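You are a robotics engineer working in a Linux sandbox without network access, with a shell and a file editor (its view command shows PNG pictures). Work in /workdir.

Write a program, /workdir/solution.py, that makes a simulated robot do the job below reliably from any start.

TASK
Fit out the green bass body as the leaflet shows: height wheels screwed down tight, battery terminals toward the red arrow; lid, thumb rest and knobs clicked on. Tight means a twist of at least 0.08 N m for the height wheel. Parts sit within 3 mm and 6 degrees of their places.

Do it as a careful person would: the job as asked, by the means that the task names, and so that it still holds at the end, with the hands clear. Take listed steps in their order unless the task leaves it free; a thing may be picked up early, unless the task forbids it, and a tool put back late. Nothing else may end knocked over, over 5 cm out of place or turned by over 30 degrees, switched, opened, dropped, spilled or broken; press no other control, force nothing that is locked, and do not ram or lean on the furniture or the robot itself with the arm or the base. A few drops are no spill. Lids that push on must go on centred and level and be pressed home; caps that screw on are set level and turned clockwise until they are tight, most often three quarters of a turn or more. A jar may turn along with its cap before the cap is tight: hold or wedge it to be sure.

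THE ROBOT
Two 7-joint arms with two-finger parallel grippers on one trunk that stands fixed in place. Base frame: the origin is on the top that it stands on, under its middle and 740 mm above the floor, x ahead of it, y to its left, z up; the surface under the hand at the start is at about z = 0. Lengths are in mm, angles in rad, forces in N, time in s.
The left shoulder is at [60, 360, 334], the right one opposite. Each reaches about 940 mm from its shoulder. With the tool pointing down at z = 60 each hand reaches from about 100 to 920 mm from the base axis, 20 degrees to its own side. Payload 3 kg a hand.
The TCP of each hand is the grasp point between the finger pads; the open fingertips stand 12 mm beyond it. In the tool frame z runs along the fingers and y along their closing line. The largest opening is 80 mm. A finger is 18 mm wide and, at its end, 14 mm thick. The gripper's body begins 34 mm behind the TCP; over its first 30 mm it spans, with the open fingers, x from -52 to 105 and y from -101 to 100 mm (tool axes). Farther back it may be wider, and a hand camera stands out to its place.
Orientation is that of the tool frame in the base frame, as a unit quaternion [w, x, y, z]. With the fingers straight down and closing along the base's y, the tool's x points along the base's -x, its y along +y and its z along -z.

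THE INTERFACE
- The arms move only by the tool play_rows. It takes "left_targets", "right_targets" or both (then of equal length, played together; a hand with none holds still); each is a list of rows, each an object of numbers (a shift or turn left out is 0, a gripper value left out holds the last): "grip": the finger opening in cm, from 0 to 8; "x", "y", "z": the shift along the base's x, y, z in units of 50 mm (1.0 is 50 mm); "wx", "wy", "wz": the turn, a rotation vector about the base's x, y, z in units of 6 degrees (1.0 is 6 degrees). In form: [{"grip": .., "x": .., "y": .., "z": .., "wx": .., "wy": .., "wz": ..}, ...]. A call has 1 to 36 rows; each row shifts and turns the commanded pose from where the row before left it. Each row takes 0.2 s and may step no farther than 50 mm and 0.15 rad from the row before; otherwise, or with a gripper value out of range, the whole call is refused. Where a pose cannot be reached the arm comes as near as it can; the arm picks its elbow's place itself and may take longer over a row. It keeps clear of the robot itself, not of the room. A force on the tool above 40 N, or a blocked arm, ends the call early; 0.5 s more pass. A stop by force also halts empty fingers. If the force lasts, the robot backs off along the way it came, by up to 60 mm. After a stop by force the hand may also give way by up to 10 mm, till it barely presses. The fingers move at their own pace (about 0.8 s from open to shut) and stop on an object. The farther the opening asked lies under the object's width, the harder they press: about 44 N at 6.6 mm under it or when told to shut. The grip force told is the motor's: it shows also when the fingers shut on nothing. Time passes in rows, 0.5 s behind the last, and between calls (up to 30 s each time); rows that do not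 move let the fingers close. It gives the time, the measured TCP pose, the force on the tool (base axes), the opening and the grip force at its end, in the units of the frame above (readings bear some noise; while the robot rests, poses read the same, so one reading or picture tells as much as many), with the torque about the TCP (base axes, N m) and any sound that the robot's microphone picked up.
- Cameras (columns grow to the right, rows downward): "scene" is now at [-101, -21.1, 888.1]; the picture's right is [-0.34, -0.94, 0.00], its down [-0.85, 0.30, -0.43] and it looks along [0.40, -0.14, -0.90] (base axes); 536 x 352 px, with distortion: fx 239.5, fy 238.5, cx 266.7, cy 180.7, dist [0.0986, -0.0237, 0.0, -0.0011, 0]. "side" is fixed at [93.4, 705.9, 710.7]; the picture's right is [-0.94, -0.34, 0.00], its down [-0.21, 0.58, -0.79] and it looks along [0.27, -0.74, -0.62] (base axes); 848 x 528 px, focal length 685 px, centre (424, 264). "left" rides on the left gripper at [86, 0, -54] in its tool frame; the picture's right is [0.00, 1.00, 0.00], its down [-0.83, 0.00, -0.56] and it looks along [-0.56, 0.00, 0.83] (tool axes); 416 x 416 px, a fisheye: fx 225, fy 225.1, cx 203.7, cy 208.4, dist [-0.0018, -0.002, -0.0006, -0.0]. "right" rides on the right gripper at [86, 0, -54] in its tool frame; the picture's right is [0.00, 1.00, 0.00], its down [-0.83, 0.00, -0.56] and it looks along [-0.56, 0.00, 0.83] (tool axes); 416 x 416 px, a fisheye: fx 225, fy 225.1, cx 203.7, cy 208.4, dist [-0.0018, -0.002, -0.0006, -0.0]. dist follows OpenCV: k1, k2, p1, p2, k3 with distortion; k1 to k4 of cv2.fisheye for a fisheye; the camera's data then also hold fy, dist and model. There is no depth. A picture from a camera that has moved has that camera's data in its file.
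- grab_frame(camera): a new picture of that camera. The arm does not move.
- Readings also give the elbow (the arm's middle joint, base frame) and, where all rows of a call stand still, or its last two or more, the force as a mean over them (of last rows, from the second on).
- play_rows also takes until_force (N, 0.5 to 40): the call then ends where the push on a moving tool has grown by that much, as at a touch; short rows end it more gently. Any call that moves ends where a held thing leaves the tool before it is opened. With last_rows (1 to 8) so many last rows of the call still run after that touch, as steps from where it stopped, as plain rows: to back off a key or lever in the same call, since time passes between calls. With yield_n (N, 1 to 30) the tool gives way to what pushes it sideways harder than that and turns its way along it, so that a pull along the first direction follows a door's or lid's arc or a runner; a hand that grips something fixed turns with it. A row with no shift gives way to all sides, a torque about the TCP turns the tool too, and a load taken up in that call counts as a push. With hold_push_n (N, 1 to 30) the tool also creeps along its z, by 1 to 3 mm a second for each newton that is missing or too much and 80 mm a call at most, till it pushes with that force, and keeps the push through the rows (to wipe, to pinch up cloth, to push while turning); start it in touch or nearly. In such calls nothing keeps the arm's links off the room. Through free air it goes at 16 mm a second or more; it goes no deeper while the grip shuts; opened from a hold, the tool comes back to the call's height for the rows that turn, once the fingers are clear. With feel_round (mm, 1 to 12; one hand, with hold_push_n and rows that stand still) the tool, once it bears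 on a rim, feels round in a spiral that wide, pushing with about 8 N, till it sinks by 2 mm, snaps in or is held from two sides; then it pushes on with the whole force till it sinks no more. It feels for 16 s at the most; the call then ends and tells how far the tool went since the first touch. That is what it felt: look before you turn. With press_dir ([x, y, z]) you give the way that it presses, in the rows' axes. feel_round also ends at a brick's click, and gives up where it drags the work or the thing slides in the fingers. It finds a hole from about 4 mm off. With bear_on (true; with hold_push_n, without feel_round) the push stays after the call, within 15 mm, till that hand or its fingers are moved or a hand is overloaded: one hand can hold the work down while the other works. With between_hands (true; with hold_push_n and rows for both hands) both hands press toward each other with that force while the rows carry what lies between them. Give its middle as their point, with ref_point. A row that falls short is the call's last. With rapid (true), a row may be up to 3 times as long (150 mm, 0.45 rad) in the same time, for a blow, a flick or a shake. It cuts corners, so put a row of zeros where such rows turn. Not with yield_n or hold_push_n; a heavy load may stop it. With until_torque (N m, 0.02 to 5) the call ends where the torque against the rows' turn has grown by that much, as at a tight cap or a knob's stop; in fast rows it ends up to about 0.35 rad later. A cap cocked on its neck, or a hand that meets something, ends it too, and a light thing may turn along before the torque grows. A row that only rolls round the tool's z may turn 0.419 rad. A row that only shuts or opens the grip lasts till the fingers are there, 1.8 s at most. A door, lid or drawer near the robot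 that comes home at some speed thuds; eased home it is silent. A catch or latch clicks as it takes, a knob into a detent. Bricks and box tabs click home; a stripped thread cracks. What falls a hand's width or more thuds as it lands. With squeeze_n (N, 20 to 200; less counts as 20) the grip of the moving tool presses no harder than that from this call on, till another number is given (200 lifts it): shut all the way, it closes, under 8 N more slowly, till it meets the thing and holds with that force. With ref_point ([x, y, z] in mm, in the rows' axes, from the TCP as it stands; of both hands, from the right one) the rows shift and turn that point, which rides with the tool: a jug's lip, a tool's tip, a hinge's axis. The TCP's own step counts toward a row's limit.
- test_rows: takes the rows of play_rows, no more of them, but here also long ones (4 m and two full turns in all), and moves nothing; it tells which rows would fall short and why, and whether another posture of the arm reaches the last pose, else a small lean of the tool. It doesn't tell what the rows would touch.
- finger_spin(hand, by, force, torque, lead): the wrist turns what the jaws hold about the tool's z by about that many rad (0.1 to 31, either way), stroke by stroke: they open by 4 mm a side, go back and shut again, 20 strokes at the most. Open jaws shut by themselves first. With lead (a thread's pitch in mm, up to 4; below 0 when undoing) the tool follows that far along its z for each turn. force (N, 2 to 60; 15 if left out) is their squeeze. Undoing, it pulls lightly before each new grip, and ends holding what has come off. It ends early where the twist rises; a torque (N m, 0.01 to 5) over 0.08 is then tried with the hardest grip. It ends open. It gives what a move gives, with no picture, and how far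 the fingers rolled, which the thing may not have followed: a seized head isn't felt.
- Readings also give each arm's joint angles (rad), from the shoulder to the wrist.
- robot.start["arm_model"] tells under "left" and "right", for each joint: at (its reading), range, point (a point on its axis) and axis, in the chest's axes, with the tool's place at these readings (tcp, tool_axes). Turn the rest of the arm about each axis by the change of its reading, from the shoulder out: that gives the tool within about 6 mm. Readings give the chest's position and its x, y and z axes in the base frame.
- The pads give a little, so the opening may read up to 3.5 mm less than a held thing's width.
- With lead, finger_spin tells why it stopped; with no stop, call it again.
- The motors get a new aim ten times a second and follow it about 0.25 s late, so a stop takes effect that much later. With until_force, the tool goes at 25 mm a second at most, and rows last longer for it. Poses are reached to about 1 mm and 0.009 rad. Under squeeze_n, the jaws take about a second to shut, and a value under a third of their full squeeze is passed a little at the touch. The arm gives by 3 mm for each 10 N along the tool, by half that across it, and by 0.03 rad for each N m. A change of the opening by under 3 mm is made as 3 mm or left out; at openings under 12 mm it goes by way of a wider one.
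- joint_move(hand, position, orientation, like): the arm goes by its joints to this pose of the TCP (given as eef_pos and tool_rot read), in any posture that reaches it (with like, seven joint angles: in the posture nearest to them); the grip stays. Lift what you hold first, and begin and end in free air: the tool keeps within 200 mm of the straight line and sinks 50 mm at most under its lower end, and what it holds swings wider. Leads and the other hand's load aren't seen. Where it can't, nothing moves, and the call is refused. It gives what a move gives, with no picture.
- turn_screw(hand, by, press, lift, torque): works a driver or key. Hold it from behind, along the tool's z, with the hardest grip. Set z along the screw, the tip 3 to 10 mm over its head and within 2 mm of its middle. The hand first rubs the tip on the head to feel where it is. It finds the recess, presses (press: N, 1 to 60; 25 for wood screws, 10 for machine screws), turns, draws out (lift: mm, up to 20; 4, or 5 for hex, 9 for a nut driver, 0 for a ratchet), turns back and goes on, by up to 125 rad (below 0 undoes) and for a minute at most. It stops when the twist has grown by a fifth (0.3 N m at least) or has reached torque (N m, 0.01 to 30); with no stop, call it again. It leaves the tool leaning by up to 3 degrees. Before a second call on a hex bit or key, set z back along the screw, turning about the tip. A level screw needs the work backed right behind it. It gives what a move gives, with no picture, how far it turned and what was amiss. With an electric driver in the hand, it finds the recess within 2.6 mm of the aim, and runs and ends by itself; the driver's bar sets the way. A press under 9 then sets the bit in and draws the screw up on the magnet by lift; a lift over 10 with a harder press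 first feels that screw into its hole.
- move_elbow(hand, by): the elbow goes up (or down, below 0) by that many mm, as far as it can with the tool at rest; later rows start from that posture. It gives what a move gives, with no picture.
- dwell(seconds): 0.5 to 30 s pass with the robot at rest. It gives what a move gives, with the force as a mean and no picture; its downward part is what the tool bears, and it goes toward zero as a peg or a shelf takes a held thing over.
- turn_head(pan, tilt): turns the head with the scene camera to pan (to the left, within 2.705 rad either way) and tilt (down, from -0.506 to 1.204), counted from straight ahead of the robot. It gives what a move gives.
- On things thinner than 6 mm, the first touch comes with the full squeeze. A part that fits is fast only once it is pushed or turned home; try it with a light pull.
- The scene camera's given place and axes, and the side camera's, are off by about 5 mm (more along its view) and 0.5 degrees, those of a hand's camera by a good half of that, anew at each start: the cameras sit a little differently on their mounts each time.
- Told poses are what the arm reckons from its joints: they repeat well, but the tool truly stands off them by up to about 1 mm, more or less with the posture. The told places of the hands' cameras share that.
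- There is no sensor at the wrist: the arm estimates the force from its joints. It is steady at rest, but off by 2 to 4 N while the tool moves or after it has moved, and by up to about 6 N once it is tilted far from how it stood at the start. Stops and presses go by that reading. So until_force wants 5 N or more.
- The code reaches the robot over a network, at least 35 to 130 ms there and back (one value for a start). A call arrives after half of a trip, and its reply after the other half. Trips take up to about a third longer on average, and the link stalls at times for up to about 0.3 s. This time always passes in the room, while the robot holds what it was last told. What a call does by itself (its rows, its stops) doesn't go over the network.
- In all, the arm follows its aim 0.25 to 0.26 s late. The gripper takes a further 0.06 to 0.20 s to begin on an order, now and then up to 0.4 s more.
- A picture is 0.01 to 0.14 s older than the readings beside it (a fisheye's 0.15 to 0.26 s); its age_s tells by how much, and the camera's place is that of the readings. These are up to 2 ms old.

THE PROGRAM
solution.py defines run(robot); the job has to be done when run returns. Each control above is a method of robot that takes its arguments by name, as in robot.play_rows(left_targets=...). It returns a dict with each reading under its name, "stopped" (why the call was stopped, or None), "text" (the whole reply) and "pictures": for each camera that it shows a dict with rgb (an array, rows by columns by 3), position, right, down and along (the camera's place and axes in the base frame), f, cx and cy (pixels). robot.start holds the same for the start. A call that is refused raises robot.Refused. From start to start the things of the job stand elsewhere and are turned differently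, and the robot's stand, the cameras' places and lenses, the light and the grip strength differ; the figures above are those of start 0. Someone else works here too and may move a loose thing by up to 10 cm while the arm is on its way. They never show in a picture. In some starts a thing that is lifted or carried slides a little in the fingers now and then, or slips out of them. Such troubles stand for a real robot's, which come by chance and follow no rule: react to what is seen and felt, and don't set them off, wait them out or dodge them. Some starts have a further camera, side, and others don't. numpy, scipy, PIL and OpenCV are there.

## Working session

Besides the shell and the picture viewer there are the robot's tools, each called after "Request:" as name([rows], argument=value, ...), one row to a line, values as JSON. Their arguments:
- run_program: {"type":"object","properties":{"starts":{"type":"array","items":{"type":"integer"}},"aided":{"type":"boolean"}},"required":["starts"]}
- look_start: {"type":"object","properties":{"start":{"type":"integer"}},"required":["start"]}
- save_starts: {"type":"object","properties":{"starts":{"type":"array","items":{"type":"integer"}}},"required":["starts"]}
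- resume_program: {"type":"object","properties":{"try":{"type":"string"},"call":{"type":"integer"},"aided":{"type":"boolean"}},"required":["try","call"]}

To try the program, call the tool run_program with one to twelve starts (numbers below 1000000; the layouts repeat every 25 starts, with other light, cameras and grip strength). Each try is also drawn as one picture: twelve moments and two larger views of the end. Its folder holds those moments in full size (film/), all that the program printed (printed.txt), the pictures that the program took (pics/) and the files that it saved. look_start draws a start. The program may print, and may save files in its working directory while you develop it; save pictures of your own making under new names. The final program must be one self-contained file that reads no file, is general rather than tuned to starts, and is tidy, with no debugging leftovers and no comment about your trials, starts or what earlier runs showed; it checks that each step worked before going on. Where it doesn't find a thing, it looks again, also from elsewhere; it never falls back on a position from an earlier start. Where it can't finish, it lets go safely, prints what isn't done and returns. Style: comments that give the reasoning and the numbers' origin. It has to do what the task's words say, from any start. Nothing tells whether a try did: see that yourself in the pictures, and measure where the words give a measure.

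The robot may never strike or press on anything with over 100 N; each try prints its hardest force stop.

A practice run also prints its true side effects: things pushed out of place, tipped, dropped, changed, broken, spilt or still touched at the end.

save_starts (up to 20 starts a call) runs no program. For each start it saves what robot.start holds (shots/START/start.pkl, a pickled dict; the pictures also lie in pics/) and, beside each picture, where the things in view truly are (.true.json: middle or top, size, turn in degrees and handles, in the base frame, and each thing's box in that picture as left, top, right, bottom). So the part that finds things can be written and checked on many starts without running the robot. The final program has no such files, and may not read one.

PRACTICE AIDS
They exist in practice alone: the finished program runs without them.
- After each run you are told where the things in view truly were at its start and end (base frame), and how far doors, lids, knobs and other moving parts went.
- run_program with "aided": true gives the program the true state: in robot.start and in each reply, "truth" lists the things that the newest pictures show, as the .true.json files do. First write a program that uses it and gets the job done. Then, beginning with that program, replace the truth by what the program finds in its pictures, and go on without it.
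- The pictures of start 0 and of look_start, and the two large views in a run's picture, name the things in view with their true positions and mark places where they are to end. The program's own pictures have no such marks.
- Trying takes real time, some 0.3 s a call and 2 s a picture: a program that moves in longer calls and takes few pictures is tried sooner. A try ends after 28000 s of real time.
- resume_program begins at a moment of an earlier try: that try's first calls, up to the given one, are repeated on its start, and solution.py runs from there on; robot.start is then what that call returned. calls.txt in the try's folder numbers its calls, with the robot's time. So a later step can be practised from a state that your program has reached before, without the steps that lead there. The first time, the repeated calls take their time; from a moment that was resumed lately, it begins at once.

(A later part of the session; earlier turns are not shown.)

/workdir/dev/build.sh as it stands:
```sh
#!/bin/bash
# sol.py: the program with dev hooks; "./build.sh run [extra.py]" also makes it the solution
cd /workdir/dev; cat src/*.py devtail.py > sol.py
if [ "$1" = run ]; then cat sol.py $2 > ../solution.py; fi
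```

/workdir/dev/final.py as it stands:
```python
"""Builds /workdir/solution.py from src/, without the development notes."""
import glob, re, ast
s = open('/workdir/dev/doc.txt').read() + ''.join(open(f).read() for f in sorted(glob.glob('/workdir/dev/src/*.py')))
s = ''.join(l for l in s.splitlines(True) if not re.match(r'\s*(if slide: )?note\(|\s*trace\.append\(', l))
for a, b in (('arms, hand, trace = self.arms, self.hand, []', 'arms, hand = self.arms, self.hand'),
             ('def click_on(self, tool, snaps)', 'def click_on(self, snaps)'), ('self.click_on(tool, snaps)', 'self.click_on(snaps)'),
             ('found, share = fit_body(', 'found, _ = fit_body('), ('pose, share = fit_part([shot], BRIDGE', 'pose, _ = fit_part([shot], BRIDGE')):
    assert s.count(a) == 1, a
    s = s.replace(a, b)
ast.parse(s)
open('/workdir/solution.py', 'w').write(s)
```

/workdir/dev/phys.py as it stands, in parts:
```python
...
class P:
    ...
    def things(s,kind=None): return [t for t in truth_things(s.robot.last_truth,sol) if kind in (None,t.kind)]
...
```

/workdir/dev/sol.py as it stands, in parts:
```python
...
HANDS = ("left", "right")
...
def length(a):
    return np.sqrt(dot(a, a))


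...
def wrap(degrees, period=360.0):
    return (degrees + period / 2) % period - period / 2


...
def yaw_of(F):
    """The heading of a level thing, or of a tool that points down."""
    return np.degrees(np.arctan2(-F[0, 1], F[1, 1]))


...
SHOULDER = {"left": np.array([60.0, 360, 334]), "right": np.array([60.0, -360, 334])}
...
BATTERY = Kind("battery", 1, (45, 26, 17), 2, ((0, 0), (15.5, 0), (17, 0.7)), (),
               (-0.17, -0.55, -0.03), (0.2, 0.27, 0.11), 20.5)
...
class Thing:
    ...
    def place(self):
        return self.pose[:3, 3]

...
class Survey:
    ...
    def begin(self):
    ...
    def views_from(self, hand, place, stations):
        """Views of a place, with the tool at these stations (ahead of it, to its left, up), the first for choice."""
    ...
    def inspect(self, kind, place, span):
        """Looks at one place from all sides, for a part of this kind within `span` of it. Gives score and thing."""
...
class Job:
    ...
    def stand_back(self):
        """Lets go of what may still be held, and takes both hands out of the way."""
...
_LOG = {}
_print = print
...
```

View /tmp/end12.png

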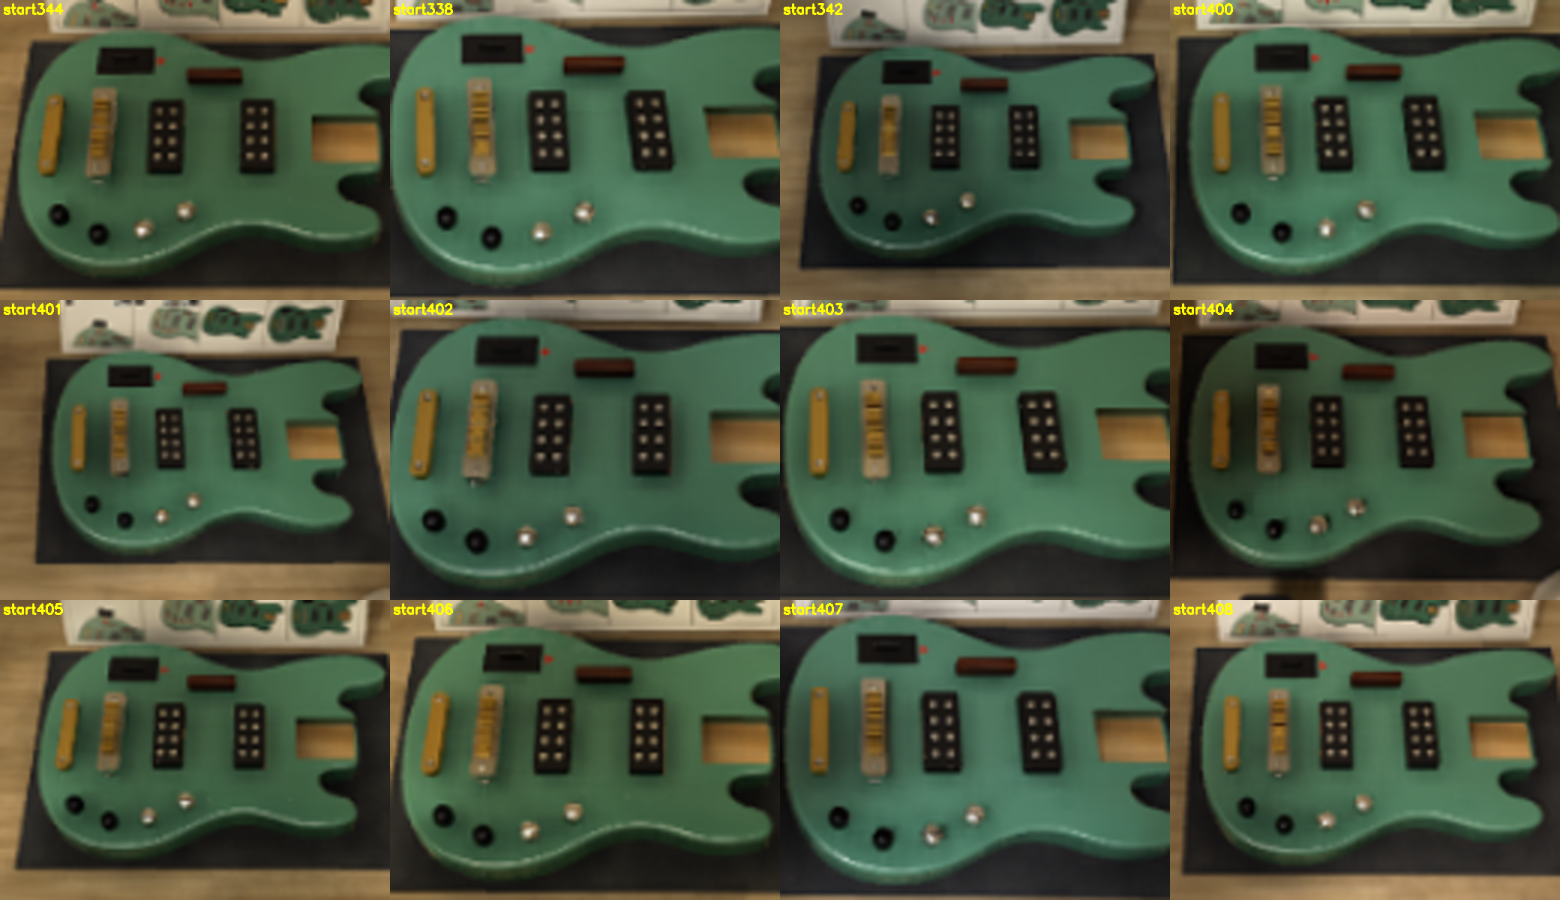

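```bash
cd /workdir/dev; cat > /tmp/xbeside.py <<'E'

def _experiment(robot):
    job=Job(robot); S=job.survey; S.begin()
    close=lambda low:((10, 0, low), (45, 0, low + 10), (0, 0, low + 50), (-20, 0, low + 90))
    for t in list(job.room.things):
        if min(length((t.place-SHOULDER[h])[:2]) for h in HANDS)>230 and t.place[0]<660: continue
        n=max(len(S.views_from(h,t.place,close(75))) for h in HANDS)
        if n>1: continue
        job.room.things.remove(t); k0=_LOG['k']
        score,f=S.inspect(t.kind,t.place+np.array([8,-9,0]),40)
        _print(t.kind.name,t.place[:2].round(),'close',n,'shots',_LOG['k']-k0,'score',round(score,2),f and (f.kind is t.kind,(f.place-t.place).round(1),round(wrap(yaw_of(f.pose)-yaw_of(t.pose),360 if t.kind is BATTERY else 180)),f.fell))
        job.room.things.append(t)
    job.stand_back()
E
./build.sh run /tmp/xbeside.py
```

```text
(no output)
```

Request:
run_program(starts=[344,345,343,401,403,405], aided=true)

```text
start 344: the program ran to its end; ended at 235 s after 134 calls; force stops 0; side effects: none; picture: runs/037_start344/film.png
truly, at the start (base frame, mm): pickup pad middle [191.0, -270.0, 6.0], turned 21.0 degrees; soapbar pickup middle [605.0, -400.0, 10.0], turned -99.0 degrees; pickup pad middle [370.0, -290.0, 6.0], turned -95.0 degrees; soapbar pickup middle [370.0, -354.0, 10.0], turned 86.0 degrees; bridge bar middle [388.0, 382.0, 6.0], turned -121.0 degrees; saddle middle [340.0, 577.0, 8.0], turned -154.0 degrees; saddle middle [556.0, 565.0, 8.0], turned -155.0 degrees; saddle middle [535.0, 425.0, 8.0], turned 38.0 degrees; saddle middle [507.0, 364.0, 8.0], turned -79.0 degrees; tailpiece middle [637.0, 363.0, 7.0], turned -158.0 degrees; nine-volt battery middle [114.0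, -236.0, 9.0], turned -11.0 degrees; height wheel middle [136.0, 209.0, 4.0], turned 63.0 degrees; height wheel middle [487.0, 526.0, 4.0], turned -40.0 degrees; battery lid middle [262.0, -386.0, 7.0], turned -21.0 degrees; wooden thumb rest middle [363.0, 507.0, 8.0], turned -172.0 degrees; black knurled knob middle [125.0, 254.0, 9.0], turned -153.0 degrees
truly, at the end (base frame, mm): pickup pad middle [191.0, -270.0, 6.0], turned 21.0 degrees; soapbar pickup middle [605.0, -400.0, 10.0], turned -99.0 degrees; pickup pad middle [370.0, -290.0, 6.0], turned -95.0 degrees; soapbar pickup middle [370.0, -354.0, 10.0], turned 86.0 degrees; bridge bar middle [388.0, 382.0, 6.0], turned -121.0 degrees; saddle middle [340.0, 577.0, 8.0], turned -154.0 degrees; saddle middle [556.0, 565.0, 8.0], turned -155.0 degrees; saddle middle [535.0, 425.0, 8.0], turned 38.0 degrees; saddle middle [507.0, 364.0, 8.0], turned -79.0 degrees; tailpiece middle [637.0, 363.0, 7.0], turned -158.0 degrees; nine-volt battery middle [114.0, -236.0, 9.0], turned -11.0 degrees; height wheel middle [136.0, 209.0, 4.0], turned 63.0 degrees; height wheel middle [487.0, 526.0, 4.0], turned -40.0 degrees; battery lid middle [262.0, -386.0, 7.0], turned -21.0 degrees; wooden thumb rest middle [363.0, 507.0, 8.0], turned -172.0 degrees; black knurled knob middle [125.0, 254.0, 9.0], turned -153.0 degrees
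battery [ 112. -237.] close 0 shots 2 score 1.51 (True, array([-0.1, -0.1, -0. ]), 0, False)
black knob [126. 253.] close 0 shots 2 score 1.18 (True, array([-1.3,  2. , -0. ]), 0, False)
done None troubles 0 sim 234.8 real 447 []

start 345: the program ran to its end; ended at 261 s after 156 calls; force stops 0; side effects: none; picture: runs/037_start345/film.png
truly, at the start (base frame, mm): pickup pad middle [375.0, -259.0, 6.0], turned -82.0 degrees; soapbar pickup middle [583.0, -428.0, 10.0], turned -56.0 degrees; pickup pad middle [359.0, -377.0, 6.0], turned -106.0 degrees; soapbar pickup middle [457.0, -286.0, 10.0], turned -3.0 degrees; bridge bar middle [586.0, 430.0, 6.0], turned -31.0 degrees; saddle middle [132.0, 253.0, 8.0], turned 162.0 degrees; saddle middle [416.0, 390.0, 8.0], turned 162.0 degrees; saddle middle [369.0, 426.0, 8.0], turned -57.0 degrees; saddle middle [464.0, 484.0, 8.0], turned -148.0 degrees; tailpiece middle [392.0, 345.0, 7.0], turned -103.0 degrees; nine-volt battery middle [272.0, -301.0, 9.0], turned -65.0 degrees; height wheel middle [175.0, 212.0, 4.0], turned -177.0 degrees; height wheel middle [307.0, 340.0, 4.0], turned 61.0 degrees; battery lid middle [165.0, -287.0, 7.0], turned -96.0 degrees; wooden thumb rest middle [296.0, 408.0, 8.0], turned 108.0 degrees; black knurled knob middle [684.0, 273.0, 9.0], turned -100.0 degrees
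truly, at the end (base frame, mm): pickup pad middle [375.0, -259.0, 6.0], turned -82.0 degrees; soapbar pickup middle [583.0, -428.0, 10.0], turned -56.0 degrees; pickup pad middle [359.0, -377.0, 6.0], turned -106.0 degrees; soapbar pickup middle [457.0, -286.0, 10.0], turned -3.0 degrees; bridge bar middle [586.0, 430.0, 6.0], turned -31.0 degrees; saddle middle [132.0, 253.0, 8.0], turned 162.0 degrees; saddle middle [416.0, 390.0, 8.0], turned 162.0 degrees; saddle middle [369.0, 426.0, 8.0], turned -57.0 degrees; saddle middle [464.0, 484.0, 8.0], turned -148.0 degrees; tailpiece middle [392.0, 345.0, 7.0], turned -103.0 degrees; nine-volt battery middle [272.0, -301.0, 9.0], turned -65.0 degrees; height wheel middle [175.0, 212.0, 4.0], turned -177.0 degrees; height wheel middle [307.0, 340.0, 4.0], turned 61.0 degrees; battery lid middle [165.0, -287.0, 7.0], turned -96.0 degrees; wooden thumb rest middle [296.0, 408.0, 8.0], turned 108.0 degrees; black knurled knob middle [684.0, 273.0, 9.0], turned -100.0 degrees
lid [ 166. -286.] close 0 shots 2 score 1.77 (True, array([-0.2, -0.2,  0. ]), 0, False)
black knob [684. 274.] close 0 shots 2 score 1.29 (True, array([-0.3, -0.8,  0. ]), 0, False)
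chrome knob [ 704. -269.] close 0 shots 2 score 1.45 (True, array([-0.8, -2.3,  0. ]), 0, False)
saddle [132. 253.] close 0 shots 2 score 1.88 (True, array([0.3, 0.4, 0. ]), 0, False)
done None troubles 0 sim 260.5 real 472 []

start 343: the program ran to its end; ended at 292 s after 184 calls; force stops 0; side effects: none; picture: runs/037_start343/film.png
truly, at the start (base frame, mm): pickup pad middle [639.0, -283.0, 6.0], turned -109.0 degrees; soapbar pickup middle [510.0, -393.0, 10.0], turned -56.0 degrees; pickup pad middle [338.0, -410.0, 6.0], turned -101.0 degrees; soapbar pickup middle [152.0, -441.0, 10.0], turned 87.0 degrees; bridge bar middle [505.0, 248.0, 6.0], turned 113.0 degrees; saddle middle [175.0, 112.0, 8.0], turned 165.0 degrees; saddle middle [269.0, 231.0, 8.0], turned -129.0 degrees; saddle middle [321.0, 284.0, 8.0], turned -178.0 degrees; saddle middle [382.0, 344.0, 8.0], turned 21.0 degrees; tailpiece middle [621.0, 354.0, 7.0], turned -119.0 degrees; nine-volt battery middle [122.0, -252.0, 9.0], turned 51.0 degrees; height wheel middle [446.0, 386.0, 4.0], turned 129.0 degrees; height wheel middle [112.0, 236.0, 4.0], turned -10.0 degrees; battery lid middle [474.0, -494.0, 7.0], turned -165.0 degrees; wooden thumb rest middle [427.0, 464.0, 8.0], turned 153.0 degrees; black knurled knob middle [413.0, 289.0, 9.0], turned -88.0 degrees
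truly, at the end (base frame, mm): pickup pad middle [639.0, -283.0, 6.0], turned -109.0 degrees; soapbar pickup middle [510.0, -393.0, 10.0], turned -56.0 degrees; pickup pad middle [338.0, -410.0, 6.0], turned -101.0 degrees; soapbar pickup middle [152.0, -441.0, 10.0], turned 87.0 degrees; bridge bar middle [505.0, 248.0, 6.0], turned 113.0 degrees; saddle middle [175.0, 112.0, 8.0], turned 165.0 degrees; saddle middle [269.0, 231.0, 8.0], turned -129.0 degrees; saddle middle [321.0, 284.0, 8.0], turned -178.0 degrees; saddle middle [382.0, 344.0, 8.0], turned 21.0 degrees; tailpiece middle [621.0, 354.0, 7.0], turned -119.0 degrees; nine-volt battery middle [122.0, -252.0, 9.0], turned 51.0 degrees; height wheel middle [446.0, 386.0, 4.0], turned 129.0 degrees; height wheel middle [112.0, 236.0, 4.0], turned -10.0 degrees; battery lid middle [474.0, -494.0, 7.0], turned -165.0 degrees; wooden thumb rest middle [427.0, 464.0, 8.0], turned 153.0 degrees; black knurled knob middle [413.0, 289.0, 9.0], turned -88.0 degrees
pickup [ 152. -440.] close 0 shots 2 score 1.66 (True, array([ 0.4, -0.9,  0.4]), 0, True)
battery [ 123. -254.] close 0 shots 3 score 1.24 (True, array([-0.1,  0.2,  0. ]), 0, False)
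height wheel [112. 235.] close 0 shots 3 score 1.24 (True, array([-0.3, -0.2, -0. ]), 0, False)
black knob [687. 227.] close 0 shots 2 score 1.17 (True, array([-1.2, -0.2,  0. ]), 0, False)
done None troubles 0 sim 292.2 real 493 []

start 401: the program ran to its end; ended at 178 s after 110 calls; force stops 0; side effects: none; picture: runs/037_start401/film.png
truly, at the start (base frame, mm): pickup pad middle [239.0, -439.0, 6.0], turned -4.0 degrees; soapbar pickup middle [598.0, -404.0, 10.0], turned -120.0 degrees; pickup pad middle [434.0, -517.0, 6.0], turned -62.0 degrees; soapbar pickup middle [557.0, -544.0, 10.0], turned 97.0 degrees; bridge bar middle [441.0, 179.0, 6.0], turned 79.0 degrees; saddle middle [644.0, 250.0, 8.0], turned -163.0 degrees; saddle middle [544.0, 142.0, 8.0], turned 128.0 degrees; saddle middle [113.0, 83.0, 8.0], turned -119.0 degrees; saddle middle [369.0, 303.0, 8.0], turned 109.0 degrees; tailpiece middle [226.0, 195.0, 7.0], turned -86.0 degrees; nine-volt battery middle [143.0, -466.0, 9.0], turned 141.0 degrees; height wheel middle [63.0, -55.0, 4.0], turned 109.0 degrees; height wheel middle [317.0, 180.0, 4.0], turned 73.0 degrees; battery lid middle [386.0, -410.0, 7.0], turned 86.0 degrees; wooden thumb rest middle [455.0, 289.0, 8.0], turned -75.0 degrees; black knurled knob middle [560.0, 315.0, 9.0], turned 101.0 degrees
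truly, at the end (base frame, mm): pickup pad middle [239.0, -439.0, 6.0], turned -4.0 degrees; soapbar pickup middle [598.0, -404.0, 10.0], turned -120.0 degrees; pickup pad middle [434.0, -517.0, 6.0], turned -62.0 degrees; soapbar pickup middle [557.0, -544.0, 10.0], turned 97.0 degrees; bridge bar middle [441.0, 179.0, 6.0], turned 79.0 degrees; saddle middle [644.0, 250.0, 8.0], turned -163.0 degrees; saddle middle [544.0, 142.0, 8.0], turned 128.0 degrees; saddle middle [113.0, 83.0, 8.0], turned -119.0 degrees; saddle middle [369.0, 303.0, 8.0], turned 109.0 degrees; tailpiece middle [226.0, 195.0, 7.0], turned -86.0 degrees; nine-volt battery middle [143.0, -466.0, 9.0], turned 141.0 degrees; height wheel middle [63.0, -55.0, 4.0], turned 109.0 degrees; height wheel middle [317.0, 180.0, 4.0], turned 73.0 degrees; battery lid middle [386.0, -410.0, 7.0], turned 86.0 degrees; wooden thumb rest middle [455.0, 289.0, 8.0], turned -75.0 degrees; black knurled knob middle [560.0, 315.0, 9.0], turned 101.0 degrees
battery [ 145. -465.] close 0 shots 2 score 1.25 (True, array([-0.2, -0.6,  0. ]), -1, False)
done None troubles 0 sim 178.5 real 345 []

start 403: the program ran to its end; ended at 185 s after 110 calls; force stops 0; side effects: none; picture: runs/037_start403/film.png
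truly, at the start (base frame, mm): pickup pad middle [608.0, -469.0, 6.0], turned 35.0 degrees; soapbar pickup middle [457.0, -649.0, 10.0], turned 99.0 degrees; pickup pad middle [310.0, -517.0, 6.0], turned -80.0 degrees; soapbar pickup middle [84.0, -484.0, 10.0], turned -71.0 degrees; bridge bar middle [337.0, 137.0, 6.0], turned 164.0 degrees; saddle middle [526.0, 328.0, 8.0], turned -109.0 degrees; saddle middle [321.0, 317.0, 8.0], turned 73.0 degrees; saddle middle [479.0, 136.0, 8.0], turned -161.0 degrees; saddle middle [211.0, 194.0, 8.0], turned -83.0 degrees; tailpiece middle [598.0, 119.0, 7.0], turned -153.0 degrees; nine-volt battery middle [410.0, -480.0, 9.0], turned -93.0 degrees; height wheel middle [535.0, 146.0, 4.0], turned -139.0 degrees; height wheel middle [544.0, 240.0, 4.0], turned -125.0 degrees; battery lid middle [324.0, -604.0, 7.0], turned -116.0 degrees; wooden thumb rest middle [421.0, 196.0, 8.0], turned -94.0 degrees; black knurled knob middle [372.0, 232.0, 9.0], turned -170.0 degrees
truly, at the end (base frame, mm): pickup pad middle [608.0, -469.0, 6.0], turned 35.0 degrees; soapbar pickup middle [457.0, -649.0, 10.0], turned 99.0 degrees; pickup pad middle [310.0, -517.0, 6.0], turned -80.0 degrees; soapbar pickup middle [84.0, -484.0, 10.0], turned -71.0 degrees; bridge bar middle [337.0, 137.0, 6.0], turned 164.0 degrees; saddle middle [526.0, 328.0, 8.0], turned -109.0 degrees; saddle middle [321.0, 317.0, 8.0], turned 73.0 degrees; saddle middle [479.0, 136.0, 8.0], turned -161.0 degrees; saddle middle [211.0, 194.0, 8.0], turned -83.0 degrees; tailpiece middle [598.0, 119.0, 7.0], turned -153.0 degrees; nine-volt battery middle [410.0, -480.0, 9.0], turned -93.0 degrees; height wheel middle [535.0, 146.0, 4.0], turned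 -139.0 degrees; height wheel middle [544.0, 240.0, 4.0], turned -125.0 degrees; battery lid middle [324.0, -604.0, 7.0], turned -116.0 degrees; wooden thumb rest middle [421.0, 196.0, 8.0], turned -94.0 degrees; black knurled knob middle [372.0, 232.0, 9.0], turned -170.0 degrees
pickup [  84. -485.] close 0 shots 2 score 1.72 (True, array([-0.3, -0.2,  0. ]), 0, False)
done None troubles 0 sim 184.5 real 361 []

start 405: the program ran to its end; ended at 183 s after 112 calls; force stops 0; side effects: none; picture: runs/037_start405/film.png
truly, at the start (base frame, mm): pickup pad middle [146.0, -248.0, 6.0], turned 31.0 degrees; soapbar pickup middle [650.0, -377.0, 10.0], turned 157.0 degrees; pickup pad middle [346.0, -261.0, 6.0], turned -127.0 degrees; soapbar pickup middle [434.0, -401.0, 10.0], turned -104.0 degrees; bridge bar middle [347.0, 512.0, 6.0], turned -166.0 degrees; saddle middle [496.0, 500.0, 8.0], turned 77.0 degrees; saddle middle [197.0, 492.0, 8.0], turned 155.0 degrees; saddle middle [230.0, 513.0, 8.0], turned -80.0 degrees; saddle middle [540.0, 531.0, 8.0], turned -18.0 degrees; tailpiece middle [506.0, 392.0, 7.0], turned -70.0 degrees; nine-volt battery middle [564.0, -213.0, 9.0], turned 134.0 degrees; height wheel middle [544.0, 483.0, 4.0], turned 142.0 degrees; height wheel middle [293.0, 399.0, 4.0], turned -99.0 degrees; battery lid middle [317.0, -418.0, 7.0], turned -1.0 degrees; wooden thumb rest middle [686.0, 432.0, 8.0], turned -93.0 degrees; black knurled knob middle [617.0, 378.0, 9.0], turned -108.0 degrees
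truly, at the end (base frame, mm): pickup pad middle [146.0, -248.0, 6.0], turned 31.0 degrees; soapbar pickup middle [650.0, -377.0, 10.0], turned 157.0 degrees; pickup pad middle [346.0, -261.0, 6.0], turned -127.0 degrees; soapbar pickup middle [434.0, -401.0, 10.0], turned -104.0 degrees; bridge bar middle [347.0, 512.0, 6.0], turned -166.0 degrees; saddle middle [496.0, 500.0, 8.0], turned 77.0 degrees; saddle middle [197.0, 492.0, 8.0], turned 155.0 degrees; saddle middle [230.0, 513.0, 8.0], turned -80.0 degrees; saddle middle [540.0, 531.0, 8.0], turned -18.0 degrees; tailpiece middle [506.0, 392.0, 7.0], turned -70.0 degrees; nine-volt battery middle [564.0, -213.0, 9.0], turned 134.0 degrees; height wheel middle [544.0, 483.0, 4.0], turned 142.0 degrees; height wheel middle [293.0, 399.0, 4.0], turned -99.0 degrees; battery lid middle [317.0, -418.0, 7.0], turned -1.0 degrees; wooden thumb rest middle [686.0, 432.0, 8.0], turned -93.0 degrees; black knurled knob middle [617.0, 378.0, 9.0], turned -108.0 degrees
pad [ 147. -247.] close 0 shots 2 score 1.45 (True, array([0.1, 0.6, 0. ]), 0, False)
thumb rest [686. 432.] close 1 shots 1 score 1.38 (True, array([ 0.4,  0. , -0. ]), 0, False)
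done None troubles 0 sim 183.3 real 375 []
```

```bash
cd /workdir/dev; python3 final.py; python3 /tmp/unused.py ../solution.py; diff /tmp/final_032.py ../solution.py; cp ../solution.py /tmp/final_038.py; cp ../solution.py final_038.py; grep -nE "note\(|trace|open\(|pickle|truth" ../solution.py
```

```text
unused global run
1143a1144,1146
>     def force(self, hand):
>         return np.array(self.state.get(hand + "_mean force", self.state[hand + "_wrist_force"]))
> 
1849a1853,1861
>         low = OVER_BODY if beside_body(carry(inverse(self.room.body), place)) < 60 else 75
>         close = ((10, 0, low), (45, 0, low + 10), (0, 0, low + 50), (-20, 0, low + 90))
>         # By a wall or an arm's base there is no room for the hand over the place, so it looks from beside that.
>         beside = ((-70, 0, 165), (120, 0, 165), (20, 100, 150), (20, -100, 150), (60, 150, 190), (60, -150, 190))
>         views = self.views_from(hand, place, close)
>         return views if len(views) > 1 else self.views_from(hand, place, close + beside)
> 
>     def views_from(self, hand, place, stations):
>         """Views of a place, with the tool at these stations (ahead of it, to its left, up), the first for choice."""
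1851d1862
<         low = OVER_BODY if beside_body(carry(inverse(room.body), place)) < 60 else 75
1853,1854c1864,1866
<             for extra, (ahead, height) in enumerate(((10, low), (45, low + 10), (0, low + 50), (-20, low + 90))):
<                 tool = tool_at(place * [1, 1, 0] + turn("z", yaw) @ [ahead, 0, height], yaw)
---
>             for extra, station in enumerate(stations):
>                 tool = tool_at(place * [1, 1, 0] + turn("z", yaw) @ station, yaw)
>                 eye = carry(tool, MOUNT[:3, 3])
1856,1857c1868,1869
<                 if cost < 3 and room.sight(carry(tool, MOUNT[:3, 3]), place[None] + 8 * UP, arms.links(hand, joints))[0]:
<                     options.append((cost + extra, yaw, tool, joints))
---
>                 if cost < 3 and room.sight(eye, place[None] + 8 * UP, arms.links(hand, joints))[0]:
>                     options.append((cost + extra, unit((eye - place)[:2]), tool, joints))
1859,1860c1871,1874
<         for _, yaw, tool, joints in sorted(options, key=lambda option: option[0]):
<             if all(abs(wrap(yaw - yaw_of(other))) > 75 for other, _ in views):
---
>         sides = []
>         for _, side, tool, joints in sorted(options, key=lambda option: option[0]):
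>             if all(dot(side, other) < np.cos(np.radians(75)) for other in sides):
>                 sides.append(side)
2423c2437
<         The stiffest part needs 26 N. An aim 11.5 mm beyond the tool presses with 35 N."""
---
>         The stiffest part needs 26 N. The force is read to about 4 N, and the robot stops at 40 N."""
2425,2426c2439,2441
<         for _ in range(15):
<             if arms.snaps > snaps or (arms.tool(hand) - arms.aim[hand])[2, 3] > 11.5:
---
>         before = arms.force(hand)
>         for _ in range(16):
>             if arms.snaps > snaps or arms.force(hand)[2] > 32:
2428c2443,2446
<             arms.shift(hand, -1.3 * UP, until_force=40)
---
>             # A pressing arm also bends sideways, which binds the part on its pin. Its aim gives way to
>             # that, by two thirds of the 0.15 mm that the arm gives for each newton.
>             aside = (arms.force(hand) - before) * [1, 1, 0]
>             arms.shift(hand, 0.1 * aside - 1.3 * UP, until_force=40)
```

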